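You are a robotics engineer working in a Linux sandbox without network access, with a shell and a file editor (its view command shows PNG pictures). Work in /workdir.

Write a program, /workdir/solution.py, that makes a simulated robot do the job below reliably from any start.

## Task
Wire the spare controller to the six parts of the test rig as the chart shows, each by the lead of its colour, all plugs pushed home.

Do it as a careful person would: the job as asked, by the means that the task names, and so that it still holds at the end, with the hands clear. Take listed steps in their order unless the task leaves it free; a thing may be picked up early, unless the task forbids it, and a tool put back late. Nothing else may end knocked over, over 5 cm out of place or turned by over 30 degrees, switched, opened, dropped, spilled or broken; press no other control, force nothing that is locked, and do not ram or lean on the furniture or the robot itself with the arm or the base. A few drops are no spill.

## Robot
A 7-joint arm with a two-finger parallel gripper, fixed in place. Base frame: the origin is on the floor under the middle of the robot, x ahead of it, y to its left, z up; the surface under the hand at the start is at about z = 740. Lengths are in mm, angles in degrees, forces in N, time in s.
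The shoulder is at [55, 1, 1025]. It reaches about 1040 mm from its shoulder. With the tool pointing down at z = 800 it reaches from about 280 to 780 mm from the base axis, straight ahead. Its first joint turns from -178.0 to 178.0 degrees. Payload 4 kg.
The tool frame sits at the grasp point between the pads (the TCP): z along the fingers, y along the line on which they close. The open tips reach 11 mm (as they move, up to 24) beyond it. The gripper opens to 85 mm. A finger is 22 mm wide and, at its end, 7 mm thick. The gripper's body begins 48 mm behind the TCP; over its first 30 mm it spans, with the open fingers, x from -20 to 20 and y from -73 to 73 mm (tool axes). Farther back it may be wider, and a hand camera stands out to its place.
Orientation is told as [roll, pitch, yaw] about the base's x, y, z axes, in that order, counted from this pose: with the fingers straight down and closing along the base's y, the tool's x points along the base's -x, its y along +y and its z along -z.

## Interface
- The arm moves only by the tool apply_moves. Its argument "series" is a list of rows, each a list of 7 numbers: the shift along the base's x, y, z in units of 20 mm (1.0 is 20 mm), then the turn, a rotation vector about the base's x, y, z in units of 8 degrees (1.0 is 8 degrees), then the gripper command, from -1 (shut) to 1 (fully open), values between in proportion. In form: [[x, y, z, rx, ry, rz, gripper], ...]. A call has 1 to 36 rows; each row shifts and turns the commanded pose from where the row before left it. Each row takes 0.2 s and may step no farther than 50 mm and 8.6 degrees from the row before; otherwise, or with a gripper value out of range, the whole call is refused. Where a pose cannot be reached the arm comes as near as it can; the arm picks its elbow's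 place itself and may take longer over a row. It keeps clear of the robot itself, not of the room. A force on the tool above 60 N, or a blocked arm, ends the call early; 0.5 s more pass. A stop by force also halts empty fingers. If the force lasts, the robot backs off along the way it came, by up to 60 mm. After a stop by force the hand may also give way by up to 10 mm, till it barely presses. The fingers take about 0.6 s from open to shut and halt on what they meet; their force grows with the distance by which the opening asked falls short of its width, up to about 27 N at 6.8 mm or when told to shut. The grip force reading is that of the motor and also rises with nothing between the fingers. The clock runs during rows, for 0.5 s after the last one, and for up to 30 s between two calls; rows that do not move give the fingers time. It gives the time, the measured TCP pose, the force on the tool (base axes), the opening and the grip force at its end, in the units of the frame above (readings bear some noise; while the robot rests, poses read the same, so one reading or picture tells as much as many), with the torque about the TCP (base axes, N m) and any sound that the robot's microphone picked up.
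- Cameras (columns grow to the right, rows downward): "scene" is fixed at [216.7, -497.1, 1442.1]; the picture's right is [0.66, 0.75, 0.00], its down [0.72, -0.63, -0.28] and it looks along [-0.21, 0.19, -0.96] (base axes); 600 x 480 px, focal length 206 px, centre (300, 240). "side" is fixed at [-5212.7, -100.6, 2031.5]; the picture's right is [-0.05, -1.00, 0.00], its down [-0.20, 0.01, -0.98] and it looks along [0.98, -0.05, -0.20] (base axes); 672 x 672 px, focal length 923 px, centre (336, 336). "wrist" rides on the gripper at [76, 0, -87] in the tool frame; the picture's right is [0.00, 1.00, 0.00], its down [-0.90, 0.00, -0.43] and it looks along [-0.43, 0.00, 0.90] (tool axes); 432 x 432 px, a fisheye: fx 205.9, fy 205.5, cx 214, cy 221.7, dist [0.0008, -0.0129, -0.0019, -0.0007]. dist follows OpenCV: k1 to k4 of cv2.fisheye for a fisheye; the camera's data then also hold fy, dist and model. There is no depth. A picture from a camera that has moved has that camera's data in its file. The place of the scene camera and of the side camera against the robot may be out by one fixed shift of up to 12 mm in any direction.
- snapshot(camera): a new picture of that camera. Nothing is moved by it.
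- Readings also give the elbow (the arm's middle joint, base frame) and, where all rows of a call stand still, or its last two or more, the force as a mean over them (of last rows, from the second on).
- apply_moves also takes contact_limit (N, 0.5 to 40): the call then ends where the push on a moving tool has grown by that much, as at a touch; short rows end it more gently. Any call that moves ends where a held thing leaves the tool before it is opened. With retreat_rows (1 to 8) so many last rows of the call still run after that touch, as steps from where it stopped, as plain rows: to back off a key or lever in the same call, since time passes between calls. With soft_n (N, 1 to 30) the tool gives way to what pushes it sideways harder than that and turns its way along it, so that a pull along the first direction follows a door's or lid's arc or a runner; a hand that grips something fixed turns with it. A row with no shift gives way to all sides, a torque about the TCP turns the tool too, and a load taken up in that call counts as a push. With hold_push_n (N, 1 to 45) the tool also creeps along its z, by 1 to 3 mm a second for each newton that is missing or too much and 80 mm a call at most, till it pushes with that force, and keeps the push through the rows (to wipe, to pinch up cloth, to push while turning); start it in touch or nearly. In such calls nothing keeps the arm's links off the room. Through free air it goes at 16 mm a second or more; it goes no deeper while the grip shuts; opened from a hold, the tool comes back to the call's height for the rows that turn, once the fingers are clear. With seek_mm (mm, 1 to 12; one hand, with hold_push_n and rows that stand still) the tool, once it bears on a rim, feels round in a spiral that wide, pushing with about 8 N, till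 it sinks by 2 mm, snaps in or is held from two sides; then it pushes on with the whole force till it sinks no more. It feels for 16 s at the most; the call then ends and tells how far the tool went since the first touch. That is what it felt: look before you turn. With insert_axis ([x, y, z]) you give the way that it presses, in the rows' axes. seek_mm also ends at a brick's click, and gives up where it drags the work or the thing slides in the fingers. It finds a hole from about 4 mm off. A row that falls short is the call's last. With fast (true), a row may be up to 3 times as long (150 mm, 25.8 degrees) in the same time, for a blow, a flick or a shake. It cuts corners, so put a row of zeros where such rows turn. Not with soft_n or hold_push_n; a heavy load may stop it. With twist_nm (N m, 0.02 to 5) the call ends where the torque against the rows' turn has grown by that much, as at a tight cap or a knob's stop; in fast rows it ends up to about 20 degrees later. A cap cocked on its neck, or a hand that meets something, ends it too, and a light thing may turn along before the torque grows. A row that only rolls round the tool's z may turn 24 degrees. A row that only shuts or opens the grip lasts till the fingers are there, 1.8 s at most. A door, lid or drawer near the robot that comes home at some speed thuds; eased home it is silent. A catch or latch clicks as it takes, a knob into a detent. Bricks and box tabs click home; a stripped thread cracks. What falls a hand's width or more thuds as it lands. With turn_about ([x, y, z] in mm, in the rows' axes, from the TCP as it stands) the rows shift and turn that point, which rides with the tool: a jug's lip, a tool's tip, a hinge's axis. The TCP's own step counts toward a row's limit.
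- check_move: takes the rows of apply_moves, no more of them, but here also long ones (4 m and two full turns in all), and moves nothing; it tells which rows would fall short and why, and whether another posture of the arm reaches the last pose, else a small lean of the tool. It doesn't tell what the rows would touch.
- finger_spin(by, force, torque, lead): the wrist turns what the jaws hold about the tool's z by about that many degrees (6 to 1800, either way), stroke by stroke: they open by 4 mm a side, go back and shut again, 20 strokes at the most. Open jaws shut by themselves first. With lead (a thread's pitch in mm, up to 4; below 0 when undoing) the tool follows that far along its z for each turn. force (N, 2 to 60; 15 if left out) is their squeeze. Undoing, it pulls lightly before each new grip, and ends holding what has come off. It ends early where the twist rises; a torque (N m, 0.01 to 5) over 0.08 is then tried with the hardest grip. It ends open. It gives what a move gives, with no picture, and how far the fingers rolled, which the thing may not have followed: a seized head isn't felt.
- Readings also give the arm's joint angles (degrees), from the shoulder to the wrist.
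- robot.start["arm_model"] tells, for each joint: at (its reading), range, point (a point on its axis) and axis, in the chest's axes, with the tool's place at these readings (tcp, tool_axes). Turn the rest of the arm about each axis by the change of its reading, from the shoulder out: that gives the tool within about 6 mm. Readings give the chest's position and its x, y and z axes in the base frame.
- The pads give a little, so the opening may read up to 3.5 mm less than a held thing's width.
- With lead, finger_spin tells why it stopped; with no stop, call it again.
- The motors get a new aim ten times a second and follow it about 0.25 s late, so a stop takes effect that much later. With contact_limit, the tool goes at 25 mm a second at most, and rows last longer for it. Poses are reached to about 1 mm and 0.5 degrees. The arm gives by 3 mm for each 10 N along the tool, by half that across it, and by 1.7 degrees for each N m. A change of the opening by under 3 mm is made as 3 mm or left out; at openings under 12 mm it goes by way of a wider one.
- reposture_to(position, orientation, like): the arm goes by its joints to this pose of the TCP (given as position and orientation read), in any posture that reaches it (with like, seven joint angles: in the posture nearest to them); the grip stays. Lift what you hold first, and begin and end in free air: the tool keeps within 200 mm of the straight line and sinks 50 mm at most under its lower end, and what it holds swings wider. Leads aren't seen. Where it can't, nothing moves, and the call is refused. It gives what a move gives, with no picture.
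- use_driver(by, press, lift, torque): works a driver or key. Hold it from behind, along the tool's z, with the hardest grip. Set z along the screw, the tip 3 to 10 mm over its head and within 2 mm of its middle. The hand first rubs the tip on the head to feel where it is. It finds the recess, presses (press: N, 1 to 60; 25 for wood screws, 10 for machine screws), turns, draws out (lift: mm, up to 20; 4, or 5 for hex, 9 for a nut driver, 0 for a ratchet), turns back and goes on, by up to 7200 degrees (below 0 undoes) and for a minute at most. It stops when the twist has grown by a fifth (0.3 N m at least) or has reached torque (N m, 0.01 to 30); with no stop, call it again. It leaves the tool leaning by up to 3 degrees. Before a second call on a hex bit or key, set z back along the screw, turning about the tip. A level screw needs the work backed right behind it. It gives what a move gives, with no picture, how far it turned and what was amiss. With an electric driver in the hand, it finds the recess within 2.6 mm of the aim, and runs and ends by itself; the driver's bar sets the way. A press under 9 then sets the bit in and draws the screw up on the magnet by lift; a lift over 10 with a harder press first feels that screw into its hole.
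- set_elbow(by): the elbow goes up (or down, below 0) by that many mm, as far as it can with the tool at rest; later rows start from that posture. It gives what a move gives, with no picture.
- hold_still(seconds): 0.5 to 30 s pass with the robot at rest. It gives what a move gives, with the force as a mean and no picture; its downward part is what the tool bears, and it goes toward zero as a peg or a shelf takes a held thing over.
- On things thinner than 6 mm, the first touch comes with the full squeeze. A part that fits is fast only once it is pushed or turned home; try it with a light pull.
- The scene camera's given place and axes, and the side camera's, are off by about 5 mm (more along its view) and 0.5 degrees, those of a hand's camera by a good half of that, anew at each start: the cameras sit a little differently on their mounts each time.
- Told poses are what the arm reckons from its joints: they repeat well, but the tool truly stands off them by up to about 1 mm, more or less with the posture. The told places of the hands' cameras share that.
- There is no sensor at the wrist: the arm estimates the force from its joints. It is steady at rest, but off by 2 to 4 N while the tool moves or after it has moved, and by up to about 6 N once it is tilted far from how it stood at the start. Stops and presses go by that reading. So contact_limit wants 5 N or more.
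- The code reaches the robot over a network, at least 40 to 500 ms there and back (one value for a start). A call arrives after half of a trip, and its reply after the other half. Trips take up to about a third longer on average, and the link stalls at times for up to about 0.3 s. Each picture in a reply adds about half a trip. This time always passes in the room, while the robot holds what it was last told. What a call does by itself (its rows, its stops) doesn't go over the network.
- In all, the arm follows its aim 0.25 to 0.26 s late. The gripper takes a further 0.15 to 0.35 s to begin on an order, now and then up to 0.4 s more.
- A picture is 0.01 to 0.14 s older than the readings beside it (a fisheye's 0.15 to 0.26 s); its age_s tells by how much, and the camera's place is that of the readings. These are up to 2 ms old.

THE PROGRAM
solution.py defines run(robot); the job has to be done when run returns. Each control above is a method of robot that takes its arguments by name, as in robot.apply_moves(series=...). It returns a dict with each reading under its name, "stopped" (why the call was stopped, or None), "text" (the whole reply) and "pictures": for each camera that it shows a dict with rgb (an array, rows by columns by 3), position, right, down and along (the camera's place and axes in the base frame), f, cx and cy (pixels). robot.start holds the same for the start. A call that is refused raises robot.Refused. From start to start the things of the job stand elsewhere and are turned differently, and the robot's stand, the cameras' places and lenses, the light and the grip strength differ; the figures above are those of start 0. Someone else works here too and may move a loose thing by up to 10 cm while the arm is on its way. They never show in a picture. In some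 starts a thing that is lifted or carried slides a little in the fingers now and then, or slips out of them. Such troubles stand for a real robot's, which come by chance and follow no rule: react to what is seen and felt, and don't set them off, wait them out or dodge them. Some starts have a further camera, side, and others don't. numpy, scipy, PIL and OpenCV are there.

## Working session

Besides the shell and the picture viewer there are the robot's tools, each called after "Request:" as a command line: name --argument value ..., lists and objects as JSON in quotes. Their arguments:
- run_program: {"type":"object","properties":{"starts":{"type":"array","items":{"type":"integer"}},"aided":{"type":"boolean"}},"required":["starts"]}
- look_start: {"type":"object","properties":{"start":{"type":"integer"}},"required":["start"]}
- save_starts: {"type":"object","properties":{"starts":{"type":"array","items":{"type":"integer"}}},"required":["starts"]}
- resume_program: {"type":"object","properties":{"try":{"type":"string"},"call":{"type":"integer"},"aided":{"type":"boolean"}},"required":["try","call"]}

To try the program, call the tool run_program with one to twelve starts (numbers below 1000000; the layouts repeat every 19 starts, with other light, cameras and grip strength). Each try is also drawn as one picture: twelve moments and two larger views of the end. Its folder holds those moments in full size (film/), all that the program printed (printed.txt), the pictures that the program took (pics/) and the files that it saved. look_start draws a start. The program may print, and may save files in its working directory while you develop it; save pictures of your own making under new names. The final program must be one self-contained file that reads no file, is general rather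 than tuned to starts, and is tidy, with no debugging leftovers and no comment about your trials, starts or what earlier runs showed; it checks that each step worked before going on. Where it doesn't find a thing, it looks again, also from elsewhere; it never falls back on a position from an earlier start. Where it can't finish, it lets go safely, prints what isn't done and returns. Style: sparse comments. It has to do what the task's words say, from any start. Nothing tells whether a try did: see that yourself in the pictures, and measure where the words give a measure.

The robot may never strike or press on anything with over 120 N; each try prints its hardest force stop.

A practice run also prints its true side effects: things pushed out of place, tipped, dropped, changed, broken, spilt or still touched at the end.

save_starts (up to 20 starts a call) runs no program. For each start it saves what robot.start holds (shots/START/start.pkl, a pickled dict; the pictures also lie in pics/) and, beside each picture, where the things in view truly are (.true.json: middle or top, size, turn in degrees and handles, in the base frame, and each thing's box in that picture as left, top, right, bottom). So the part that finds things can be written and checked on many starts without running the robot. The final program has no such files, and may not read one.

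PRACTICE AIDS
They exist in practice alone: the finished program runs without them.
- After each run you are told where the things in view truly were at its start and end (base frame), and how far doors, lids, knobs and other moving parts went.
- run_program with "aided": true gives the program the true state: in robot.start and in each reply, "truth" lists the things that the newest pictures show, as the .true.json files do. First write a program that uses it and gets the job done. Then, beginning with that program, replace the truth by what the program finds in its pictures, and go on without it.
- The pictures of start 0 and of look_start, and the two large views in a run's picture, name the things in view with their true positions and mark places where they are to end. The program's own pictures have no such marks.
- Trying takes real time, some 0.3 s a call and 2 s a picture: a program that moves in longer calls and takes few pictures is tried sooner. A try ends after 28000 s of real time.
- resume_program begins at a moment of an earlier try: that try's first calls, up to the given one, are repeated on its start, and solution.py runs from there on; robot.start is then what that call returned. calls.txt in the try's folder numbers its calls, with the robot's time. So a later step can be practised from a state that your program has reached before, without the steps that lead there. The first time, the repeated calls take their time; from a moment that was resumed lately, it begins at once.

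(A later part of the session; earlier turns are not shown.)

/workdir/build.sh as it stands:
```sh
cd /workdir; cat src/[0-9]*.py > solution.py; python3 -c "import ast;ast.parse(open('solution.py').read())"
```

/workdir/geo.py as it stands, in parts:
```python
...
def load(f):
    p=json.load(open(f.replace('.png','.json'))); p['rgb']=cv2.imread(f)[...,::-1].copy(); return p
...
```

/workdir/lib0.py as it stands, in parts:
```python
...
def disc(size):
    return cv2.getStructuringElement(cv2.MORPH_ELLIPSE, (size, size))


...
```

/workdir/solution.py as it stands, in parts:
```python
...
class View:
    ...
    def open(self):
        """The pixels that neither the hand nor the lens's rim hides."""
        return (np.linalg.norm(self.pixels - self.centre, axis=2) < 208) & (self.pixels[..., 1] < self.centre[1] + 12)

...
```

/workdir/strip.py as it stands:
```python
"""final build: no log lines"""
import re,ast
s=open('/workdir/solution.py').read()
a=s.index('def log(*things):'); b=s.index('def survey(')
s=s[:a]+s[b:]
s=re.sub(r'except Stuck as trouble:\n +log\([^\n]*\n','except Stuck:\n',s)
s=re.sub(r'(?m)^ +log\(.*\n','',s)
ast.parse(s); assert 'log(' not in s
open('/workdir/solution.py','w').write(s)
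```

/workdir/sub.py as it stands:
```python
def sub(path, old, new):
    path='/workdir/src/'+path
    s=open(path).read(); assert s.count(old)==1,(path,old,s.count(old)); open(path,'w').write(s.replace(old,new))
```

```bash
cd /workdir; cp -r src bak/src_041; sh build.sh; python3 strip.py; wc -l solution.py; awk 'length>120' solution.py; grep -n "open(\|log(\|import\|print(" solution.py; grep -n "#" solution.py; python3 -m pyflakes solution.py 2>&1 | head; cat src/20_view.py src/30_rig.py
```

```text
1374 solution.py
6:import time
7:from collections import Counter, defaultdict, namedtuple
8:from functools import cached_property
9:from itertools import product
11:import cv2
12:import numpy as np
13:from scipy import ndimage
14:from scipy.optimize import least_squares
15:from scipy.sparse.csgraph import dijkstra
16:from scipy.spatial.transform import Rotation
17:from scipy.special import expit
464:    def open(self):
1348:                print(f"Planning anew: {trouble}.")
1364:            print(f"Could not locate the rig: {trouble}")
1372:                print(f"Not done: the {colour} plug for {socket} {state}.")
1374:        print("All six leads are wired as the chart shows, and every plug is home.")
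22:# The chart: lead, controller port, part.
33:# The rig: sockets along y, and its blocks as (front x, half width, top z).
43:# Leads and plugs.
55:# The hand, in its tool frame.
65:PUSH = 22.0  # any harder, and a plug slides through the fingers
67:# Steps allowed in all, and in a row without getting a plug in.
85:# Pictures that make no sense show up as failed fits and empty selections.
309:        time.sleep(0.45)  # pictures lag behind, so the arm has to be at rest for a while
483:            fullness = np.interp(purity, [0.1, 0.46 if colour == "green" else 0.58], [0, 1])  # green is the palest
486:        tints["orange"] *= 1 - red * yellow  # where these two touch, they blur into orange
675:            if self.colour == "white":  # only its lit top stands out from the bench
861:    pitch = plug.pitch - (3.0 if plug.colour == "white" else 1.0)  # shading makes it look nose up
1065:        if end.hangs:  # it is lifted clear and laid along the rig
1085:            cost += 2 * excess(slack, 50) * end.hangs  # a bunched cord would spring back over the edge
1146:        # A cord that was caught on the way clings to the fingers until it goes slack.
1276:            cost -= 20 * (end.hangs and end.unseen < 120 and setbacks < 9)  # else its other plug is to hold it
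python3.13: No module named pyflakes
class View:
    """A fisheye picture of the hand camera, placed in a frame and corrected for the camera's mount."""

    def __init__(self, picture, frame, mount):
        self.picture, self.rgb = picture, np.asarray(picture["rgb"], np.float32)
        told = Rotation.from_matrix(np.array([picture[key] for key in ("right", "down", "along")]).T).as_matrix()
        told, at = frame.axes.T @ told, frame.from_base(picture["position"])
        self.hand_axes = told @ CAMERA_AXES.T
        self.hand_at = at - self.hand_axes @ CAMERA_AT
        self.at = at + told @ mount[:3]
        self.axes = told @ Rotation.from_rotvec(mount[3:], degrees=True).as_matrix()
        self.focal = np.array([picture["f"], picture["fy"]])
        self.centre = np.array([picture["cx"], picture["cy"]])

    def _bent(self, angle):
        return angle * np.polyval([*self.picture["dist"][::-1], 1.0], angle ** 2)

    def project(self, points):
        local = (np.asarray(points, float) - self.at) @ self.axes
        radius = np.hypot(local[..., 0], local[..., 1]) + 1e-9
        bent = self._bent(np.minimum(np.arctan2(radius, local[..., 2]), 1.5))
        return self.centre + self.focal * local[..., :2] * (bent / radius)[..., None]

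    def on_plane(self, pixels, axis, level):
        """Where the pixels' rays meet the plane on which one coordinate has a given value."""
        flat = (np.asarray(pixels, float) - self.centre) / self.focal
        radius, table = np.linalg.norm(flat, axis=-1, keepdims=True) + 1e-9, np.linspace(0, 1.5, 300)
        angle = np.interp(radius, self._bent(table), table)
        rays = np.concatenate([flat / radius * np.sin(angle), np.cos(angle)], axis=-1) @ self.axes.T
        reach = (level - self.at[axis]) / (rays[..., axis, None] + 1e-12)
        return self.at + rays * np.where(reach > 0, reach, 1e6)

    def sample(self, points, image=None):
        pixels = self.project(points).astype(np.float32)
        image = self.rgb if image is None else np.asarray(image, np.float32)
        return cv2.remap(image, pixels[..., 0], pixels[..., 1], cv2.INTER_LINEAR)

    @cached_property
    def pixels(self):
        return np.dstack(np.meshgrid(*map(np.arange, self.rgb.shape[1::-1]))).astype(float)

    @cached_property
    def open(self):
        """The pixels that neither the hand nor the lens's rim hides."""
        return (np.linalg.norm(self.pixels - self.centre, axis=2) < 208) & (self.pixels[..., 1] < self.centre[1] + 12)

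    @cached_property
    def bench(self):
        """The pixels that look onto the bench in front of the rig."""
        x, y, _ = self.on_plane(self.pixels, 2, 0.0).transpose(2, 0, 1)
        return self.open & (x > BENCH_EDGE) & (x < BLOCKS[0][0] - 3) & (np.abs(y) < BENCH_END)

    @cached_property
    def tints(self):
        """For each lead, how fully each pixel shows its colour, from 0 to 1."""
        rgb = self.rgb / np.median(self.rgb[self.bench if self.bench.sum() > 500 else self.open], axis=0)
        hue, chroma = hue_and_chroma(rgb)
        purity = chroma / np.maximum(rgb.max(axis=2), 0.5)
        nearest = np.argmin([np.abs(wrap(hue - own)) for own in HUES.values()], axis=0)
        tints = {}
        for index, (colour, own) in enumerate(HUES.items()):
            fullness = np.interp(purity, [0.1, 0.46 if colour == "green" else 0.58], [0, 1])  # green is the palest
            tints[colour] = fullness * (nearest == index) * (np.abs(wrap(hue - own)) < 35)
        red, yellow = (cv2.dilate(np.uint8(tints[colour] > 0.5), disc(7)) for colour in ("red", "yellow"))
        tints["orange"] *= 1 - red * yellow  # where these two touch, they blur into orange
        grey = rgb.mean(axis=2)
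        bare = np.float32(self.bench & (purity < 0.17) & (grey < 1.5)) + 1e-4
        around = cv2.blur(np.minimum(grey, 1.5) * bare, (61, 61)) / cv2.blur(bare, (61, 61))
        ground = cv2.medianBlur(np.uint8(np.clip(np.where(bare > 0.5, grey, around) * 100, 10, 255)), 51) / 100
        tints["white"] = np.clip((grey / ground - 1.1) / 0.4, 0, 1) * (purity < 0.17)
        return tints

    def others(self, colour):
        return np.max([tint for name, tint in self.tints.items() if name != colour], axis=0)


def grid(xs, ys, z):
    x, y = np.meshgrid(xs, ys, indexing="ij")
    return np.dstack([x, y, np.full(x.shape, float(z))])


def disc(size):
    return cv2.getStructuringElement(cv2.MORPH_ELLIPSE, (size, size))


def hue_and_chroma(rgb):
    hsv = cv2.cvtColor(np.ascontiguousarray(rgb, np.float32), cv2.COLOR_RGB2HSV)
    return hsv[..., 0], hsv[..., 1] * hsv[..., 2]


def guess_frame(view, shoulder):
    """A rough frame in the middle of the leads, which lie along the rig on the robot's side of it."""
    span = np.arange(-900, 900, 3.0)
    points = grid(shoulder[0] + span, shoulder[1] + span, 3)
    rgb = view.sample(points)
    lit = rgb.min(axis=2) > 45
    hue, chroma = hue_and_chroma(rgb / np.median(rgb[lit], axis=0))
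    near = np.linalg.norm(points[..., :2] - shoulder[:2], axis=2) < 900
    cords = []
    for colour in ("red", "yellow", "green", "blue"):
        leeway = 10 if HUES[colour] < 90 else 25
        mask = np.uint8(near & (chroma > 0.22) & (np.abs(wrap(hue - HUES[colour])) < leeway))
        labels, count = ndimage.label(cv2.dilate(mask, disc(7)))
        for label, box in enumerate(ndimage.find_objects(labels), 1):
            piece = points[box][(labels[box] == label) & (mask[box] > 0)][:, :2]
            if len(piece) > 40:
                spread, directions = np.linalg.eigh(np.cov(piece.T))
                length = np.sqrt(12 * spread[1])
                if length > 150 and len(piece) * 9 / length < 20:
                    cords.append((length, piece.mean(axis=0), directions[:, 1]))
    if sum(length for length, _, _ in cords) < 500:
        return None
    along = np.linalg.eigh(sum(length * np.outer(way, way) for length, _, way in cords))[1][:, 1]
    middle = np.average([at for _, at, _ in cords], axis=0, weights=[length for length, _, _ in cords])
    across = np.array([along[1], -along[0]])
    return (*middle, bearing(across if across @ (middle - shoulder[:2]) > 0 else -across))


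def find_hole(view, name, reach, rim=12.0):
    """The pixel of a socket's hole, searched within reach of where the rig's frame has it; or None."""
    scale = 0.33
    span = np.arange(-round((reach + rim) / scale), round((reach + rim) / scale) + 1) * scale
    across, up = np.meshgrid(span, span)
    points = np.dstack([0 * across, SOCKETS[name] + across, SOCKET_Z + up])
    if view.at[0] > -25 or np.linalg.norm(view.project(points[0, 0]) - view.centre) > 205:
        return None
    patch = view.sample(points).mean(axis=2)
    edge = round(reach / scale)
    radius = np.hypot(across, up)[edge:-edge, edge:-edge]
    pattern = (radius > 2.8) & ((radius < 9.5) | (not name.startswith("port")))
    blur = np.linalg.norm(view.at - points[0, 0]) / 280 / scale
    match = cv2.matchTemplate(patch, cv2.GaussianBlur(pattern.astype(np.float32), (0, 0), blur), cv2.TM_CCOEFF_NORMED)
    row, column = np.unravel_index(match.argmax(), match.shape)
    if match.max() < 0.78 or min(row, column) == 0 or max(row, column) == 2 * edge:
        return None

    def peak(a, b, c):
        return 0.5 * (a - c) / (a - 2 * b + c)

    return view.project([0.0, SOCKETS[name] + (column - edge + peak(*match[row, column - 1:column + 2])) * scale,
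                         SOCKET_Z + (row - edge + peak(*match[row - 1:row + 2, column])) * scale])


def port_rows(view):
    """Places (x, y, yaw) where the picture looks like the controller's row of six ringed ports, best first."""
    scale = 2.0
    xs, ys = view.at[0] + np.arange(60, 620, scale), view.at[1] + np.arange(-500, 500, scale)
    stamp = grid(np.arange(-12, 13, scale), np.arange(-132, 133, scale), 0)
    radius = np.min([np.hypot(stamp[..., 0], stamp[..., 1] - y) for y in SOCKETS.values()], axis=0)
    pattern = cv2.GaussianBlur(((radius > 3) & (radius < 10)).astype(np.float32), (0, 0), 0.8)
    found = []
    for yaw in np.arange(-14, 14.1, 1.0):
        points = (grid(xs, ys, SOCKET_Z) - view.at) @ turn(yaw).T + view.at
        match = cv2.matchTemplate(view.sample(points).mean(axis=2), pattern, cv2.TM_CCOEFF_NORMED)
        for row, column in np.argwhere((match > 0.45) & (match == ndimage.maximum_filter(match, 7))):
            found.append((match[row, column], *points[row + len(stamp) // 2, column + stamp.shape[1] // 2, :2], yaw))
    return [place[1:] for place in sorted(found, reverse=True)[:25]]


def fit_rig(pictures, frame, mount, reach):
    """Refine the rig's frame and the camera's mount on the holes seen. Also gives how many agree in each picture."""
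    seen = [{name: find_hole(View(picture, frame, mount), name, reach) for name in SOCKETS} for picture in pictures]
    seen = [{name: pixel for name, pixel in holes.items() if pixel is not None} for holes in seen]
    count = sum(map(len, seen))
    if count < 4:
        return frame, mount, [0] * len(pictures)

    def misses(values):
        rig, out = frame.moved(*values[:3]), [values[3:6] / [3.5, 3.5, 5], values[6:9] / 0.4, values[9:] / 0.4]
        for picture, holes, sway in zip(pictures, seen, values[9:].reshape(-1, 3)):
            if holes:
                places = np.array([[0, SOCKETS[name], SOCKET_Z] for name in holes]) + sway
                out.append((View(picture, rig, values[3:9]).project(places) - list(holes.values())).ravel() / 0.25)
        return np.concatenate(out)

    values = np.r_[np.zeros(3), mount, np.zeros(3 * len(pictures))]
    for leeway in (12.0, 2.5):
        fit = least_squares(misses, values, loss="soft_l1", f_scale=leeway, x_scale="jac")
        values = fit.x
    agrees = np.abs(fit.fun[-2 * count:]).reshape(-1, 2).max(axis=1) < 4
    ends = np.cumsum([len(holes) for holes in seen])
    return frame.moved(*values[:3]), values[3:9], [int(part.sum()) for part in np.split(agrees, ends[:-1])]


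def face(arm, x, y, yaw):
    """Take the working posture somewhere in front of the robot, facing along a frame."""
    arm.use_frame(Frame(x, y, yaw))
    x, y, _ = arm.shoulder
    for lift in (0, 40, 40):
        arm.shift([0, 0, lift])
        for out, side, height, tilt in product((330, 400), (200, 100, 0), (210, 260), (5.0, 20.0)):
            if arm.take_posture(Pose(np.array([x + out, y - np.copysign(side, y), height]), 0.0, tilt, 0.0)):
                return
        arm.raise_elbow(150)
    raise Stuck("the arm found no way into its working posture")


def approach_bench(arm):
    """Find the leads, from the start picture or by looking round, and bring the hand over them."""
    guess = guess_frame(View(arm.robot.start["pictures"]["wrist"], Frame(), arm.mount), arm.kin.shoulder)
    for azimuth in (0, -50, 50, -100):
        if guess is None:
            face(arm, *arm.kin.shoulder[:2], azimuth)
            guess = guess_frame(View(arm.look().picture, Frame(), arm.mount), arm.kin.shoulder)
    if guess is None:
        raise Stuck("no leads were found")
    face(arm, *guess)


def locate_rig(arm):
    """Find the row of sockets, and calibrate the camera's mount on it."""
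    arm.mount = np.zeros(6)
    approach_bench(arm)
    first = arm.pose
    stations = ((0, 0, 230), (40, 120, 200), (40, -120, 200), (90, 0, 200), (0, 250, 220), (0, -250, 220))
    for ahead, aside, height in stations:
        pose = Pose(np.array([first.at[0] + ahead, first.at[1] + aside, height]), 0.0, 28.0, 0.0)
        if not arm.reaches(*line(arm.pose, pose)):
            continue
        arm.move(pose)
        view = arm.look()
        fits = (fit_rig([view.picture], arm.frame.moved(*place), arm.mount, 6.0) for place in port_rows(view)[:8])
        frame, _, counts = max(fits, key=lambda fit: fit[2], default=(None, None, [0]))
        if counts[0] >= 7:
            break
    else:
        raise Stuck("the rig was not found")
    arm.use_frame(frame)
    pictures = [view.picture]
    for swing in (70, 45, 25):
        for x, y, z, yaw, tilt in ((-85, 0, 105, 0, 25), (-105, 90, 135, -swing, 10), (-105, -90, 135, swing, 10)):
            pose = Pose(np.array([x, y, z], float), yaw, tilt, 0.0)
            if arm.reaches(*line(arm.pose, pose)):
                arm.move(pose)
                pictures.append(arm.look().picture)
        for reach in (18.0, 7.0, 4.0):
            frame, arm.mount, counts = fit_rig(pictures, frame, arm.mount, reach)
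        if sum(count >= 4 for count in counts) >= 4:
            log("rig", frame.origin.round(1), round(frame.yaw, 2), "mount", arm.mount.round(2), counts, "shoulder", arm.shoulder.round())
            return arm.use_frame(frame)
    raise Stuck("the rig's sockets could not be measured")
```

```bash
cd /workdir; sleep 2; sed -n '/^def plan_drag/,/^def rake/p' solution.py; sed -n '/^def press_home/,/^class Spot/p' solution.py; python3 - <<'EOF'
import ast,re
s=open('/workdir/solution.py').read(); t=ast.parse(s)
names=set()
for n in ast.walk(t):
    if isinstance(n,(ast.FunctionDef,ast.ClassDef)): names.add(n.name)
    if isinstance(n,ast.Name) and isinstance(n.ctx,ast.Store): names.add(n.id)
    if isinstance(n,ast.alias): names.add(n.asname or n.name)
    if isinstance(n,ast.arg): names.add(n.arg)
print('once:',[n for n in names if len(re.findall(r'\b'+re.escape(n)+r'\b',s))<2])
for f in ast.walk(t):
    if isinstance(f,ast.FunctionDef):
        st={n.id for n in ast.walk(f) if isinstance(n,ast.Name) and isinstance(n.ctx,ast.Store)}|{a.arg for a in f.args.args}
        ld={n.id for n in ast.walk(f) if isinstance(n,ast.Name) and isinstance(n.ctx,ast.Load)}
        if st-ld-{'_','self'}: print(f.name,st-ld-{'_','self'})
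EOF
```

```text
def plan_drag(arm, bench, end, finished):
    """Where to pinch a lead and where to pull it, so that its plug comes to lie free and within reach; or None."""
    loops = cv2.dilate(sum((bench.masks[colour] for colour in finished), 0 * bench.count), disc(5)) > 0
    room = ndimage.distance_transform_edt(~bench.others(end.colour))
    depth = ndimage.distance_transform_edt(cv2.dilate(end.fence, disc(41)))
    pull, bend = (values.ravel() for values in np.meshgrid(np.arange(60.0, 330, 20), np.arange(-90.0, 91, 15)))
    options = []
    for spot, behind, yaw in lead_pinches(bench, end):
        hand = spot.at - pull[:, None] * np.array([heading(yaw + angle) for angle in bend])
        if end.hangs:  # it is lifted clear and laid along the rig
            swing = wrap(np.copysign(90, (spot.at - hand if end.anchor is None else hand - end.anchor)[:, 1]) - yaw)
        else:
            swing = bend - 2 * np.degrees(np.arctan(np.tan(np.radians(bend / 2)) * np.exp(-pull / max(behind, 70))))
        plug = hand + behind * np.array([heading(yaw + angle) for angle in swing])
        cost = 4.0 * crowding(bench, end.colour, spot) + staleness(end, spot.at) + 0.4 * behind + 0.15 * pull
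        cost += 2 * excess(overrun(bench, loops, spot.at, hand), 30)
        cost += 5 * excess(32, bench.value(room, plug)) + 30 * np.sqrt(bench.value(depth, plug))
        cost += 2 * excess(np.abs(plug[:, 0] + 170), 60) + excess(np.abs(plug[:, 1]), 330)
        cost += 0.12 * np.abs(plug[:, 1] - SOCKETS[end.socket])
        cost += end.hangs * (2 * behind + 0.5 * np.abs(swing) + np.abs(hand[:, 0] + 150) + excess(140, pull))
        allowed = (hand[:, 0] < -75) & (hand[:, 0] > -260) & (np.abs(hand[:, 1]) < 450)
        allowed &= (plug[:, 0] > -280) & (bench.value(end.fence, hand) == 0)
        if end.anchor is None:
            other = end.track[-1] + hand - spot.at
            cost += 2 * excess(np.abs(other[:, 1]), 460) + 2 * excess(-other[:, 0], 270)
        else:
            reach = max(CORD - behind - 40, np.linalg.norm(spot.at - end.anchor) - 20)
            slack = reach - np.linalg.norm(hand - end.anchor, axis=1)
            allowed &= slack > 0
            cost += 2 * excess(slack, 50) * end.hangs  # a bunched cord would spring back over the edge
        for index in [index for index in np.argsort(cost) if allowed[index]][:12]:
            left = Plug(end.colour, np.array([*plug[index, :2], THICK / 2]), yaw + swing[index], 0.0)
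            options.append((cost[index], spot, hand[index], swing[index], left))
    poses = {}
    for cost, spot, hand, swing, left in sorted(options, key=lambda option: option[0]):
        if spot not in poses:
            poses[spot] = pinch_pose(arm, spot)
        if poses[spot] and (end.hangs or plug_grasp(arm, left)):
            goal = Pose(np.array([*hand[:2], TIP + 5]), poses[spot].yaw + swing, 0.0, 0.0)
            if arm.fits(goal):
                return spot, poses[spot], goal
    return None


def recentre(view, colour, at, yaw):
    """The point and direction of a cord near where it is expected."""
    along = np.arange(-12.0, 13, 2)[:, None]
    guesses = [(at + aside * heading(yaw + 90), yaw + swing) for aside in range(-12, 13) for swing in range(-20, 21, 5)]
    tint = cv2.GaussianBlur(np.float32(view.tints[colour]), (0, 0), 1.2)
    match = view.sample(np.array([point + along * heading(way) for point, way in guesses]), tint).mean(axis=1)
    if match.max() < 0.4:
        raise Stuck("the cord is not to be seen there")
    return guesses[match.argmax()]


def drag_path(arm, end, start, goal):
    """An arch from start to goal that gets no farther from a seated plug than its ends are."""
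    steps = line(start, goal, np.linalg.norm(goal.at - start.at) / 6)
    late = [min(end.unseen + 110, 280)] * 2 if end.hangs else [18, 9]
    lifts = np.interp(np.arange(1, len(steps) + 1) / len(steps), [0, 0.25, 0.6, 0.8, 0.9, 1], [15, 35, 35, *late, 0])
    path = [arm.raised(step, step.at[2] + lift) for step, lift in zip(steps, lifts)]
    if end.anchor is not None:
        leash = max(np.linalg.norm(pose.at - end.anchor) for pose in (start, goal))
        path = [shifted(pose, (end.anchor - pose.at) * excess(1, leash / np.linalg.norm(pose.at - end.anchor)))
                for pose in path]
    return [above(start, 15), *path]


def drag(arm, end, spot, start, goal):
    end.tried.append(spot.at)
    arm.width = spot.opening
    arm.travel(above(start), TRAVEL)
    view = arm.look()
    if spot.thickness == THICK:
        plug, misfit = fit_plug([view], end.plug)
        if misfit > 2 * MISFIT:
            raise Stuck("the plug is not to be seen there")
        found, way = plug.at, plug.yaw
    else:
        found, way = recentre(view, end.colour, spot.at, spot.yaw)
    start = shifted(start, (found - spot.at) * [1, 1, 0])._replace(yaw=start.yaw + wrap(way - spot.yaw))
    if not clear_of_rig(start, arm.width, 0.0):
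        raise Stuck("the lead lies too near the rig")
    pinch(arm, above(start, 16), start, spot.thickness)
    path = drag_path(arm, end, start, goal)
    if not all(clear_of_rig(pose, 0.0, 0.0) for pose in path):
        raise Stuck("the rig is in the way")
    try:
        arm.move(*path, step=25, contact_limit=12)
    finally:
        # A cord that was caught on the way clings to the fingers until it goes slack.
        arm.grip(spot.opening)
        arm.shift([0, 0, 20])
        arm.run(line(arm.pose, above(start, 45), 25)[:4])


def rake(arm, bench, end):
def press_home(arm, socket, times):
    """Take hold of the plug in a socket and push it, so many times. Returns whether it had come loose."""
    pose = facing(arm, HEEL + [-BODY, 0, 4], TILT, np.array([-3.0, SOCKETS[socket], SOCKET_Z]))
    arm.width = PLUG_OPENING
    arm.travel(withdrawn(pose, 35), withdrawn(pose, 45).at[2])
    arm.look()
    for again in range(times):
        if again:
            arm.grip(PLUG_OPENING)
        pinch(arm, withdrawn(pose, 16), pose, THICK)
        if push(arm, 20):
            return True
    return False


class Spot(namedtuple("Spot", "x y z yaw thickness")):
once: []
guess_frame {'count'}
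```

```bash
cd /workdir; python3 - <<'EOF'
from sub import sub
sub('30_rig.py','labels, count = ndimage.label(cv2.dilate(mask, disc(7)))','labels = ndimage.label(cv2.dilate(mask, disc(7)))[0]')
EOF
sh build.sh; cp solution.py lib0.py; python3 strip.py; cp solution.py bak/final_042.py; md5sum solution.py
```

```text
d565345c6a79cc7cd7f0223921efd6da  solution.py
```

Request:
run_program --starts '[1007,1008,1009,1010,1011,1015,1017,1018,1020,1023,1024,1025]'

```text
start 1007: the program ran to its end; ended at 980 s after 602 calls; force stops 0; side effects: none; picture: runs/042_start1007/film.png
truly, at the start (base frame, mm): blue lead middle [406.0, -422.0, 743.0]; blue plug middle [681.0, -420.0, 746.0], turned 101.0 degrees; blue plug middle [130.0, -425.0, 746.0], turned 88.0 degrees; red lead middle [443.0, -225.0, 743.0]; red plug middle [717.0, -257.0, 746.0], turned 10.0 degrees; red plug middle [168.0, -197.0, 746.0], turned 25.0 degrees; orange lead middle [325.0, -368.0, 743.0]; orange plug middle [601.0, -361.0, 746.0], turned 26.0 degrees; orange plug middle [49.0, -375.0, 746.0], turned -4.0 degrees; yellow lead middle [137.0, -306.0, 743.0]; yellow plug middle [400.0, -251.0, 746.0], turned -85.0 degrees; yellow plug middle [-134.0, -317.0, 746.0], turned 100.0 degrees; green lead middle [215.0, -430.0, 743.0]; green plug middle [489.0, -472.0, 746.0], turned 63.0 degrees; green plug middle [-62.0, -416.0, 746.0], turned 47.0 degrees; white lead middle [176.0, -266.0, 743.0]
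truly, at the end (base frame, mm): blue lead middle [462.0, -331.0, 756.0]; blue plug middle [567.0, -466.0, 785.0], turned -8.0 degrees; blue plug middle [400.0, -466.0, 785.0], turned 134.0 degrees; red lead middle [506.0, -342.0, 761.0]; red plug middle [657.0, -466.0, 785.0], turned -29.0 degrees; red plug middle [356.0, -466.0, 785.0], turned 59.0 degrees; orange lead middle [422.0, -355.0, 759.0]; orange plug middle [477.0, -466.0, 785.0], turned -162.0 degrees; orange plug middle [312.0, -466.0, 784.0], turned 77.0 degrees; yellow lead middle [135.0, -336.0, 758.0]; yellow plug middle [268.0, -466.0, 785.0], turned -89.0 degrees; yellow plug middle [13.0, -466.0, 785.0], turned 119.0 degrees; green lead middle [165.0, -327.0, 759.0]; green plug middle [224.0, -468.0, 785.0], turned -54.0 degrees; green plug middle [103.0, -468.0, 785.0], turned 19.0 degrees; white lead middle [54.0, -333.0, 760.0]
Planning anew: there is no room for the fingers.
Planning anew: there is no room for the fingers.
All six leads are wired as the chart shows, and every plug is home.

start 1008: the program ran to its end; ended at 834 s after 528 calls; force stops 0; side effects: none; picture: runs/042_start1008/film.png
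truly, at the start (base frame, mm): blue lead middle [547.0, 391.0, 743.0]; blue plug middle [514.0, 664.0, 746.0], turned -171.0 degrees; blue plug middle [573.0, 118.0, 746.0], turned 4.0 degrees; red lead middle [342.0, 180.0, 743.0]; red plug middle [337.0, 456.0, 746.0], turned 145.0 degrees; red plug middle [348.0, -96.0, 746.0], turned 151.0 degrees; orange lead middle [512.0, 260.0, 743.0]; orange plug middle [571.0, 528.0, 746.0], turned 64.0 degrees; orange plug middle [477.0, -14.0, 746.0], turned 151.0 degrees; yellow lead middle [380.0, 255.0, 743.0]; yellow plug middle [386.0, 530.0, 746.0], turned 21.0 degrees; yellow plug middle [373.0, -21.0, 746.0], turned 147.0 degrees; green lead middle [555.0, 186.0, 744.0]; green plug middle [549.0, 461.0, 750.0], turned 150.0 degrees; green plug middle [544.0, -92.0, 746.0], turned 16.0 degrees; white lead middle [455.0, 108.0, 743.0]
truly, at the end (base frame, mm): blue lead middle [501.0, 410.0, 757.0]; blue plug middle [616.0, 517.0, 785.0], turned 88.0 degrees; blue plug middle [616.0, 350.0, 784.0], turned -100.0 degrees; red lead middle [492.0, 456.0, 760.0]; red plug middle [616.0, 306.0, 785.0], turned 138.0 degrees; orange lead middle [479.0, 333.0, 757.0]; orange plug middle [616.0, 427.0, 785.0], turned 65.0 degrees; orange plug middle [616.0, 262.0, 785.0], turned 169.0 degrees; yellow lead middle [484.0, 91.0, 760.0]; yellow plug middle [616.0, 218.0, 785.0], turned 30.0 degrees; yellow plug middle [616.0, -37.0, 785.0], turned -142.0 degrees; green lead middle [482.0, 83.0, 757.0]; green plug middle [618.0, 174.0, 785.0], turned 43.0 degrees; green plug middle [618.0, 53.0, 784.0], turned -154.0 degrees; white lead middle [497.0, 33.0, 757.0]; white plug middle [618.0, 130.0, 785.0], turned -19.0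 degrees
Planning anew: there is no room for the fingers.
All six leads are wired as the chart shows, and every plug is home.

start 1009: the program ran to its end; ended at 1237 s after 790 calls; force stops 0; side effects: none; picture: runs/042_start1009/film.png
truly, at the start (base frame, mm): blue lead middle [456.0, 332.0, 743.0]; blue plug middle [413.0, 603.0, 746.0], turned -166.0 degrees; blue plug middle [466.0, 58.0, 749.0], turned 8.0 degrees; red lead middle [406.0, 277.0, 743.0]; red plug middle [455.0, 548.0, 746.0], turned -101.0 degrees; red plug middle [361.0, 5.0, 746.0], turned 172.0 degrees; orange lead middle [521.0, 204.0, 743.0]; orange plug middle [536.0, 480.0, 746.0], turned 93.0 degrees; orange plug middle [504.0, -71.0, 746.0], turned 24.0 degrees; yellow lead middle [327.0, 46.0, 743.0]; yellow plug middle [342.0, 321.0, 746.0], turned 19.0 degrees; yellow plug middle [311.0, -229.0, 746.0], turned 145.0 degrees; green lead middle [468.0, 96.0, 743.0]; green plug middle [441.0, 371.0, 746.0], turned 13.0 degrees; green plug middle [499.0, -179.0, 746.0], turned -164.0 degrees; white lead middle [496.0, 20.0, 744.0]
truly, at the end (base frame, mm): blue lead middle [434.0, 372.0, 759.0]; blue plug middle [565.0, 468.0, 785.0], turned -62.0 degrees; blue plug middle [565.0, 301.0, 784.0], turned 159.0 degrees; red lead middle [442.0, 411.0, 759.0]; red plug middle [565.0, 557.0, 785.0], turned -22.0 degrees; red plug middle [566.0, 257.0, 785.0], turned 158.0 degrees; orange lead middle [443.0, 294.0, 757.0]; orange plug middle [565.0, 378.0, 785.0], turned 0.0 degrees; orange plug middle [566.0, 212.0, 785.0], turned 124.0 degrees; yellow lead middle [433.0, 42.0, 761.0]; yellow plug middle [566.0, 169.0, 785.0], turned 21.0 degrees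; yellow plug middle [566.0, -87.0, 785.0], turned 157.0 degrees; green lead middle [434.0, 40.0, 761.0]; green plug middle [568.0, 124.0, 784.0], turned -90.0 degrees; green plug middle [568.0, 3.0, 785.0], turned -90.0 degrees; white lead middle [437.0, -40.0, 755.0]
Planning anew: there is no room for the fingers.
Planning anew: the fingers shut to 0.0 mm.
Planning anew: there is no room for the fingers.
Planning anew: there is no room for the fingers.
Planning anew: the plug is not to be seen there.
Planning anew: there is no room for the fingers.
Planning anew: there is no room for the fingers.
Planning anew: there is no room for the fingers.
Planning anew: there is no room for the fingers.
All six leads are wired as the chart shows, and every plug is home.

start 1010: the program ran to its end; ended at 784 s after 519 calls; force stops 0; side effects: none; picture: runs/042_start1010/film.png
truly, at the start (base frame, mm): blue lead middle [468.0, -303.0, 743.0]; blue plug middle [744.0, -308.0, 746.0], turned -7.0 degrees; blue plug middle [194.0, -282.0, 746.0], turned -16.0 degrees; red lead middle [314.0, -212.0, 743.0]; red plug middle [583.0, -211.0, 746.0], turned -102.0 degrees; red plug middle [41.0, -215.0, 746.0], turned -90.0 degrees; orange lead middle [416.0, -421.0, 743.0]; orange plug middle [691.0, -424.0, 746.0], turned -96.0 degrees; orange plug middle [141.0, -421.0, 746.0], turned 15.0 degrees; yellow lead middle [430.0, -216.0, 743.0]; yellow plug middle [703.0, -224.0, 746.0], turned -67.0 degrees; yellow plug middle [158.0, -202.0, 746.0], turned 101.0 degrees; green lead middle [323.0, -387.0, 743.0]; green plug middle [596.0, -441.0, 746.0], turned 161.0 degrees; green plug middle [48.0, -345.0, 746.0], turned 46.0 degrees; white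 lead middle [357.0, -324.0, 743.0]
truly, at the end (base frame, mm): blue lead middle [595.0, -329.0, 757.0]; blue plug middle [667.0, -466.0, 785.0], turned -10.0 degrees; blue plug middle [500.0, -466.0, 785.0], turned 118.0 degrees; red lead middle [608.0, -342.0, 760.0]; red plug middle [758.0, -465.0, 784.0], turned -7.0 degrees; red plug middle [456.0, -466.0, 785.0], turned 160.0 degrees; orange lead middle [477.0, -383.0, 758.0]; orange plug middle [577.0, -466.0, 785.0], turned -4.0 degrees; orange plug middle [412.0, -466.0, 785.0], turned 6.0 degrees; yellow lead middle [239.0, -334.0, 760.0]; yellow plug middle [368.0, -466.0, 785.0], turned -142.0 degrees; yellow plug middle [113.0, -466.0, 785.0], turned 23.0 degrees; green lead middle [341.0, -369.0, 761.0]; green plug middle [324.0, -468.0, 785.0], turned -76.0 degrees; green plug middle [203.0, -468.0, 785.0], turned 125.0 degrees; white lead middle [161.0, -336.0, 759.0]
All six leads are wired as the chart shows, and every plug is home.

start 1011: the program ran to its end; ended at 1115 s after 613 calls; force stops 0; side effects: none; picture: runs/042_start1011/film.png
truly, at the start (base frame, mm): blue lead middle [452.0, 369.0, 743.0]; blue plug middle [562.0, 121.0, 746.0], turned -50.0 degrees; red lead middle [379.0, 280.0, 743.0]; red plug middle [361.0, 5.0, 746.0], turned 134.0 degrees; orange lead middle [494.0, 155.0, 743.0]; orange plug middle [486.0, 430.0, 746.0], turned -173.0 degrees; orange plug middle [511.0, -120.0, 746.0], turned -38.0 degrees; yellow lead middle [341.0, 216.0, 743.0]; yellow plug middle [340.0, 492.0, 746.0], turned 9.0 degrees; yellow plug middle [347.0, -60.0, 746.0], turned 147.0 degrees; green lead middle [502.0, 45.0, 743.0]; green plug middle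 [531.0, 321.0, 746.0], turned -4.0 degrees; green plug middle [474.0, -231.0, 746.0], turned 179.0 degrees; white lead middle [340.0, 185.0, 743.0]; white plug middle [376.0, 459.0, 746.0], turned 22.0 degrees; white plug middle [296.0, -89.0, 746.0], turned -8.0 degrees
truly, at the end (base frame, mm): blue lead middle [435.0, 408.0, 758.0]; blue plug middle [565.0, 467.0, 785.0], turned -48.0 degrees; blue plug middle [565.0, 300.0, 784.0], turned -123.0 degrees; red lead middle [453.0, 423.0, 756.0]; red plug middle [565.0, 256.0, 784.0], turned 171.0 degrees; orange lead middle [450.0, 249.0, 758.0]; orange plug middle [565.0, 377.0, 784.0], turned -91.0 degrees; orange plug middle [566.0, 212.0, 785.0], turned 177.0 degrees; yellow lead middle [434.0, 42.0, 760.0]; yellow plug middle [566.0, 168.0, 784.0], turned 9.0 degrees; yellow plug middle [566.0, -87.0, 785.0], turned -149.0 degrees; green lead middle [432.0, 93.0, 757.0]; green plug middle [568.0, 124.0, 785.0], turned -3.0 degrees; green plug middle [568.0, 3.0, 785.0], turned -165.0 degrees; white lead middle [434.0, -49.0, 759.0]; white plug middle [568.0, 80.0, 784.0], turned 4.0 degrees
Planning anew: the hand met something.
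Planning anew: there is no room for the fingers.
All six leads are wired as the chart shows, and every plug is home.

start 1015: the program ran to its end; ended at 884 s after 543 calls; force stops 0; side effects: none; picture: runs/042_start1015/film.png
truly, at the start (base frame, mm): blue lead middle [469.0, 483.0, 743.0]; blue plug middle [442.0, 758.0, 746.0], turned 99.0 degrees; blue plug middle [496.0, 209.0, 746.0], turned 159.0 degrees; red lead middle [297.0, 391.0, 743.0]; red plug middle [319.0, 666.0, 746.0], turned 139.0 degrees; red plug middle [275.0, 116.0, 746.0], turned 145.0 degrees; orange lead middle [420.0, 362.0, 743.0]; orange plug middle [411.0, 638.0, 746.0], turned 117.0 degrees; orange plug middle [429.0, 87.0, 746.0], turned 87.0 degrees; yellow lead middle [257.0, 342.0, 743.0]; yellow plug middle [280.0, 617.0, 746.0], turned 18.0 degrees; yellow plug middle [235.0, 67.0, 746.0], turned 144.0 degrees; green lead middle [466.0, 213.0, 743.0]; green plug middle [453.0, 491.0, 746.0], turned 7.0 degrees; green plug middle [478.0, -65.0, 746.0], turned 178.0 degrees; white lead middle [365.0, 273.0, 743.0]
truly, at the end (base frame, mm): blue lead middle [380.0, 553.0, 758.0]; blue plug middle [516.0, 617.0, 785.0], turned 87.0 degrees; blue plug middle [516.0, 450.0, 785.0], turned 102.0 degrees; red lead middle [397.0, 553.0, 762.0]; red plug middle [516.0, 707.0, 785.0], turned 88.0 degrees; red plug middle [516.0, 406.0, 785.0], turned 142.0 degrees; orange lead middle [429.0, 391.0, 767.0]; orange plug middle [516.0, 527.0, 785.0], turned -91.0 degrees; orange plug middle [516.0, 362.0, 785.0], turned 98.0 degrees; yellow lead middle [393.0, 219.0, 761.0]; yellow plug middle [516.0, 318.0, 785.0], turned -23.0 degrees; yellow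 plug middle [516.0, 63.0, 785.0], turned 148.0 degrees; green lead middle [397.0, 227.0, 757.0]; green plug middle [518.0, 274.0, 785.0], turned 8.0 degrees; green plug middle [518.0, 153.0, 785.0], turned 143.0 degrees; white lead middle [384.0, 101.0, 758.0]
Planning anew: there is no room for the fingers.
Planning anew: the fingers shut to 0.0 mm.
All six leads are wired as the chart shows, and every plug is home.

start 1017: the program ran to its end; ended at 1155 s after 672 calls; force stops 0; side effects: none; picture: runs/042_start1017/film.png
truly, at the start (base frame, mm): blue lead middle [404.0, 300.0, 743.0]; blue plug middle [396.0, 575.0, 746.0], turned 162.0 degrees; blue plug middle [422.0, 26.0, 746.0], turned 7.0 degrees; red lead middle [355.0, 371.0, 743.0]; red plug middle [383.0, 644.0, 746.0], turned 72.0 degrees; red plug middle [349.0, 96.0, 746.0], turned 109.0 degrees; orange lead middle [506.0, 376.0, 743.0]; orange plug middle [464.0, 649.0, 746.0], turned 111.0 degrees; orange plug middle [548.0, 104.0, 746.0], turned 94.0 degrees; yellow lead middle [302.0, 208.0, 743.0]; yellow plug middle [337.0, 480.0, 746.0], turned -7.0 degrees; yellow plug middle [288.0, -66.0, 746.0], turned 176.0 degrees; green lead middle [474.0, 101.0, 743.0]; green plug middle [459.0, 379.0, 746.0], turned 8.0 degrees; green plug middle [489.0, -177.0, 746.0], turned 177.0 degrees; white lead middle [422.0, 269.0, 743.0]
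truly, at the end (base frame, mm): blue lead middle [428.0, 434.0, 756.0]; blue plug middle [565.0, 517.0, 785.0], turned 62.0 degrees; blue plug middle [566.0, 350.0, 785.0], turned 121.0 degrees; red lead middle [442.0, 455.0, 760.0]; red plug middle [565.0, 607.0, 785.0], turned 85.0 degrees; red plug middle [566.0, 306.0, 785.0], turned -138.0 degrees; orange lead middle [454.0, 314.0, 758.0]; orange plug middle [566.0, 427.0, 785.0], turned 47.0 degrees; orange plug middle [566.0, 262.0, 785.0], turned -110.0 degrees; yellow lead middle [434.0, 92.0, 758.0]; yellow plug middle [566.0, 218.0, 785.0], turned 12.0 degrees; yellow plug middle [566.0, -37.0, 785.0], turned -110.0 degrees; green lead middle [503.0, 97.0, 762.0]; green plug middle [568.0, 174.0, 785.0], turned 82.0 degrees; green plug middle [568.0, 53.0, 785.0], turned -90.0 degrees; white lead middle [463.0, -37.0, 757.0]
Planning anew: the hand met something.
Planning anew: the fingers shut to 2.9 mm.
Planning anew: there is no room for the fingers.
All six leads are wired as the chart shows, and every plug is home.

start 1018: the program ran to its end; ended at 1021 s after 537 calls; force stops 0; side effects: none; picture: runs/042_start1018/film.png
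truly, at the start (base frame, mm): blue lead middle [464.0, 200.0, 743.0]; blue plug middle [462.0, 476.0, 746.0], turned 73.0 degrees; blue plug middle [468.0, -76.0, 746.0], turned 130.0 degrees; red lead middle [448.0, 407.0, 743.0]; red plug middle [450.0, 131.0, 746.0], turned 155.0 degrees; orange lead middle [552.0, 377.0, 743.0]; yellow lead middle [441.0, 103.0, 743.0]; yellow plug middle [446.0, 377.0, 746.0], turned 4.0 degrees; yellow plug middle [471.0, -171.0, 746.0], turned 155.0 degrees; green lead middle [516.0, 203.0, 743.0]; green plug middle [500.0, 480.0, 746.0], turned 8.0 degrees; green plug middle [531.0, -75.0, 746.0], turned 178.0 degrees; white lead middle [385.0, 274.0, 743.0]; white plug middle [421.0, 550.0, 746.0], turned 12.0 degrees; white plug middle [348.0, -1.0, 746.0], turned 163.0 degrees
truly, at the end (base frame, mm): blue lead middle [512.0, 377.0, 757.0]; blue plug middle [615.0, 517.0, 784.0], turned -70.0 degrees; blue plug middle [616.0, 350.0, 785.0], turned -177.0 degrees; red lead middle [498.0, 449.0, 759.0]; red plug middle [615.0, 607.0, 784.0], turned 84.0 degrees; red plug middle [615.0, 306.0, 784.0], turned 171.0 degrees; orange lead middle [486.0, 379.0, 759.0]; orange plug middle [615.0, 427.0, 785.0], turned 71.0 degrees; orange plug middle [616.0, 262.0, 785.0], turned 91.0 degrees; yellow lead middle [485.0, 85.0, 758.0]; yellow plug middle [615.0, 218.0, 784.0], turned 14.0 degrees; green plug middle [618.0, 174.0, 785.0], turned 48.0 degrees
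Planning anew: there is no room for the fingers.
Planning anew: there is no room for the fingers.
All six leads are wired as the chart shows, and every plug is home.

start 1020: the program ran to its end; ended at 1148 s after 687 calls; force stops 0; side effects: none; picture: runs/042_start1020/film.png
truly, at the start (base frame, mm): blue lead middle [314.0, -404.0, 744.0]; blue plug middle [589.0, -424.0, 746.0], turned 175.0 degrees; blue plug middle [39.0, -385.0, 746.0], turned -99.0 degrees; red lead middle [436.0, -239.0, 743.0]; red plug middle [707.0, -280.0, 746.0], turned 84.0 degrees; red plug middle [165.0, -193.0, 746.0], turned 44.0 degrees; orange lead middle [488.0, -412.0, 744.0]; orange plug middle [763.0, -418.0, 746.0], turned -89.0 degrees; orange plug middle [213.0, -413.0, 747.0], turned 123.0 degrees; yellow lead middle [277.0, -230.0, 743.0]; yellow plug middle [550.0, -215.0, 746.0], turned -77.0 degrees; yellow plug middle [4.0, -218.0, 746.0], turned 19.0 degrees; green lead middle [399.0, -373.0, 743.0]; green plug middle [669.0, -335.0, 746.0], turned -79.0 degrees; green plug middle [136.0, -442.0, 746.0], turned 98.0 degrees; white lead middle [177.0, -337.0, 743.0]
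truly, at the end (base frame, mm): blue lead middle [561.0, -365.0, 771.0]; blue plug middle [617.0, -466.0, 785.0], turned 91.0 degrees; blue plug middle [450.0, -466.0, 785.0], turned 180.0 degrees; red lead middle [557.0, -342.0, 758.0]; red plug middle [707.0, -466.0, 785.0], turned -3.0 degrees; red plug middle [406.0, -466.0, 784.0], turned 59.0 degrees; orange lead middle [454.0, -363.0, 769.0]; orange plug middle [527.0, -466.0, 785.0], turned -20.0 degrees; orange plug middle [362.0, -466.0, 784.0], turned 144.0 degrees; yellow lead middle [189.0, -334.0, 763.0]; yellow plug middle [318.0, -466.0, 785.0], turned -55.0 degrees; yellow plug middle [63.0, -466.0, 785.0], turned 162.0 degrees; green lead middle [297.0, -380.0, 766.0]; green plug middle [274.0, -468.0, 785.0], turned -63.0 degrees; green plug middle [153.0, -468.0, 785.0], turned -165.0 degrees; white lead middle [109.0, -335.0, 758.0]
Planning anew: there is no room for the fingers.
Planning anew: there is no room for the fingers.
Planning anew: there is no room for the fingers.
Planning anew: the hand met something.
Planning anew: there is no room for the fingers.
All six leads are wired as the chart shows, and every plug is home.

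start 1023: the program ran to its end; ended at 1132 s after 620 calls; force stops 0; side effects: none; picture: runs/042_start1023/film.png
truly, at the start (base frame, mm): blue lead middle [534.0, 313.0, 743.0]; blue plug middle [550.0, 588.0, 746.0], turned 33.0 degrees; blue plug middle [500.0, 40.0, 746.0], turned -101.0 degrees; red lead middle [349.0, 306.0, 743.0]; red plug middle [334.0, 581.0, 746.0], turned 148.0 degrees; red plug middle [364.0, 31.0, 746.0], turned 141.0 degrees; orange lead middle [504.0, 261.0, 743.0]; orange plug middle [479.0, 535.0, 746.0], turned 114.0 degrees; orange plug middle [528.0, -14.0, 746.0], turned 10.0 degrees; yellow lead middle [338.0, 129.0, 743.0]; yellow plug middle [324.0, 404.0, 746.0], turned 22.0 degrees; yellow plug middle [352.0, -146.0, 746.0], turned 152.0 degrees; green lead middle [488.0, 74.0, 743.0]; green plug middle [465.0, 351.0, 746.0], turned 10.0 degrees; green plug middle [510.0, -203.0, 746.0], turned 178.0 degrees; white lead middle [374.0, 232.0, 743.0]
truly, at the end (base frame, mm): blue lead middle [506.0, 365.0, 758.0]; blue plug middle [565.0, 517.0, 785.0], turned -139.0 degrees; blue plug middle [565.0, 350.0, 784.0], turned 167.0 degrees; red lead middle [441.0, 452.0, 760.0]; red plug middle [565.0, 607.0, 785.0], turned 88.0 degrees; red plug middle [566.0, 306.0, 785.0], turned -149.0 degrees; orange lead middle [504.0, 271.0, 760.0]; orange plug middle [565.0, 427.0, 784.0], turned -90.0 degrees; orange plug middle [566.0, 262.0, 785.0], turned 105.0 degrees; yellow lead middle [433.0, 92.0, 764.0]; yellow plug middle [566.0, 218.0, 785.0], turned -9.0 degrees; green lead middle [428.0, 85.0, 758.0]; green plug middle [568.0, 174.0, 785.0], turned -18.0 degrees; white lead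 middle [440.0, 25.0, 758.0]; white plug middle [568.0, 130.0, 785.0], turned 71.0 degrees
Planning anew: there is no room for the fingers.
Planning anew: there is no room for the fingers.
Planning anew: there is no room for the fingers.
All six leads are wired as the chart shows, and every plug is home.

start 1024: the program ran to its end; ended at 820 s after 554 calls; force stops 0; side effects: none; picture: runs/042_start1024/film.png
truly, at the start (base frame, mm): blue lead middle [434.0, 231.0, 743.0]; blue plug middle [389.0, 499.0, 746.0], turned 15.0 degrees; blue plug middle [482.0, -35.0, 746.0], turned 0.0 degrees; red lead middle [247.0, 203.0, 743.0]; red plug middle [246.0, 478.0, 746.0], turned 143.0 degrees; red plug middle [248.0, -73.0, 746.0], turned 150.0 degrees; orange lead middle [447.0, 239.0, 743.0]; orange plug middle [444.0, 514.0, 746.0], turned 171.0 degrees; orange plug middle [446.0, -34.0, 746.0], turned 175.0 degrees; yellow lead middle [287.0, 89.0, 743.0]; yellow plug middle [300.0, 364.0, 746.0], turned 44.0 degrees; yellow plug middle [272.0, -186.0, 746.0], turned 126.0 degrees; green lead middle [418.0, 140.0, 744.0]; green plug middle [468.0, 407.0, 746.0], turned -39.0 degrees; green plug middle [398.0, -131.0, 746.0], turned -161.0 degrees; white lead middle [317.0, 158.0, 743.0]
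truly, at the end (base frame, mm): blue lead middle [380.0, 399.0, 758.0]; blue plug middle [516.0, 467.0, 785.0], turned 26.0 degrees; blue plug middle [516.0, 300.0, 785.0], turned 165.0 degrees; red lead middle [391.0, 411.0, 762.0]; red plug middle [516.0, 557.0, 785.0], turned -47.0 degrees; red plug middle [516.0, 256.0, 785.0], turned -164.0 degrees; orange lead middle [379.0, 302.0, 757.0]; orange plug middle [516.0, 377.0, 784.0], turned -10.0 degrees; orange plug middle [515.0, 212.0, 784.0], turned 168.0 degrees; yellow lead middle [383.0, 40.0, 761.0]; yellow plug middle [516.0, 168.0, 784.0], turned -9.0 degrees; yellow plug middle [516.0, -87.0, 785.0], turned 149.0 degrees; green lead middle [377.0, 70.0, 758.0]; green plug middle [518.0, 124.0, 785.0], turned 60.0 degrees; green plug middle [518.0, 3.0, 785.0], turned 168.0 degrees; white lead middle [384.0, -43.0, 759.0]
Planning anew: there is no room for the fingers.
All six leads are wired as the chart shows, and every plug is home.

start 1025: the program ran to its end; ended at 1058 s after 556 calls; force stops 0; side effects: none; picture: runs/042_start1025/film.png
truly, at the start (base frame, mm): blue lead middle [547.0, 275.0, 743.0]; red lead middle [364.0, 319.0, 743.0]; red plug middle [357.0, 594.0, 746.0], turned 145.0 degrees; red plug middle [371.0, 43.0, 746.0], turned 151.0 degrees; orange lead middle [502.0, 274.0, 745.0]; orange plug middle [549.0, 546.0, 746.0], turned 170.0 degrees; orange plug middle [476.0, -1.0, 746.0], turned -6.0 degrees; yellow lead middle [399.0, 61.0, 743.0]; yellow plug middle [388.0, 337.0, 746.0], turned 25.0 degrees; yellow plug middle [409.0, -214.0, 746.0], turned 150.0 degrees; green lead middle [576.0, 309.0, 744.0]; white lead middle [532.0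, 194.0, 743.0]; white plug middle [563.0, 466.0, 746.0], turned 26.0 degrees; white plug middle [528.0, -80.0, 746.0], turned -178.0 degrees
truly, at the end (base frame, mm): blue lead middle [478.0, 439.0, 757.0]; blue plug middle [616.0, 517.0, 785.0], turned 85.0 degrees; blue plug middle [616.0, 350.0, 785.0], turned 151.0 degrees; red lead middle [491.0, 455.0, 763.0]; red plug middle [616.0, 306.0, 784.0], turned 172.0 degrees; orange lead middle [479.0, 333.0, 759.0]; orange plug middle [616.0, 427.0, 785.0], turned 35.0 degrees; orange plug middle [616.0, 262.0, 785.0], turned 151.0 degrees; yellow lead middle [484.0, 89.0, 760.0]; yellow plug middle [616.0, 218.0, 785.0], turned -24.0 degrees; yellow plug middle [616.0, -37.0, 784.0], turned 163.0 degrees; green lead middle [477.0, 111.0, 756.0]; green plug middle [618.0, 174.0, 785.0], turned 60.0 degrees; green plug middle [618.0, 53.0, 785.0], turned 132.0 degrees; white lead middle [487.0, 17.0, 758.0]; white plug middle [618.0, 130.0, 785.0], turned -45.0 degrees
Planning anew: there is no room for the fingers.
Planning anew: there is no room for the fingers.
All six leads are wired as the chart shows, and every plug is home.
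```

```bash
cd /workdir; cat > ver.py <<'EOF'
"""montage of the last wrist pictures (one a socket) and of the end views"""
import sys,glob,cv2,numpy as np,json
rows=[];ends=[]
for d in sorted(glob.glob(f'runs/{sys.argv[1]}_*')):
    f=sorted(glob.glob(d+'/pics/*_wrist.png'),key=lambda p:int(p.split('/')[-1].split('_')[0]))[-12:]
    P=np.array([json.load(open(p[:-4]+'.json'))['position'] for p in f]); ax=np.ptp(P[:,:2],axis=0).argmax()
    row=np.hstack([cv2.resize(cv2.imread(f[i])[150:280,150:280],(140,140),interpolation=cv2.INTER_CUBIC) for i in np.argsort(-P[:,ax])])
    cv2.putText(row,d.split('start')[1],(2,12),0,0.45,(0,255,255),1); rows.append(row)
    e=sorted(glob.glob(d+'/film/*.png'))[-1]; im=cv2.imread(e); cv2.putText(im,d.split('start')[1],(4,20),0,0.7,(0,255,255),2); ends.append(cv2.resize(im,(560,448)))
cv2.imwrite('v/a.png',np.vstack(rows))
while len(ends)%3: ends.append(ends[0]*0)
cv2.imwrite('v/b.png',np.vstack([np.hstack(ends[i:i+3]) for i in range(0,len(ends),3)]))
EOF
python3 ver.py 042
```

```text
(no output)
```

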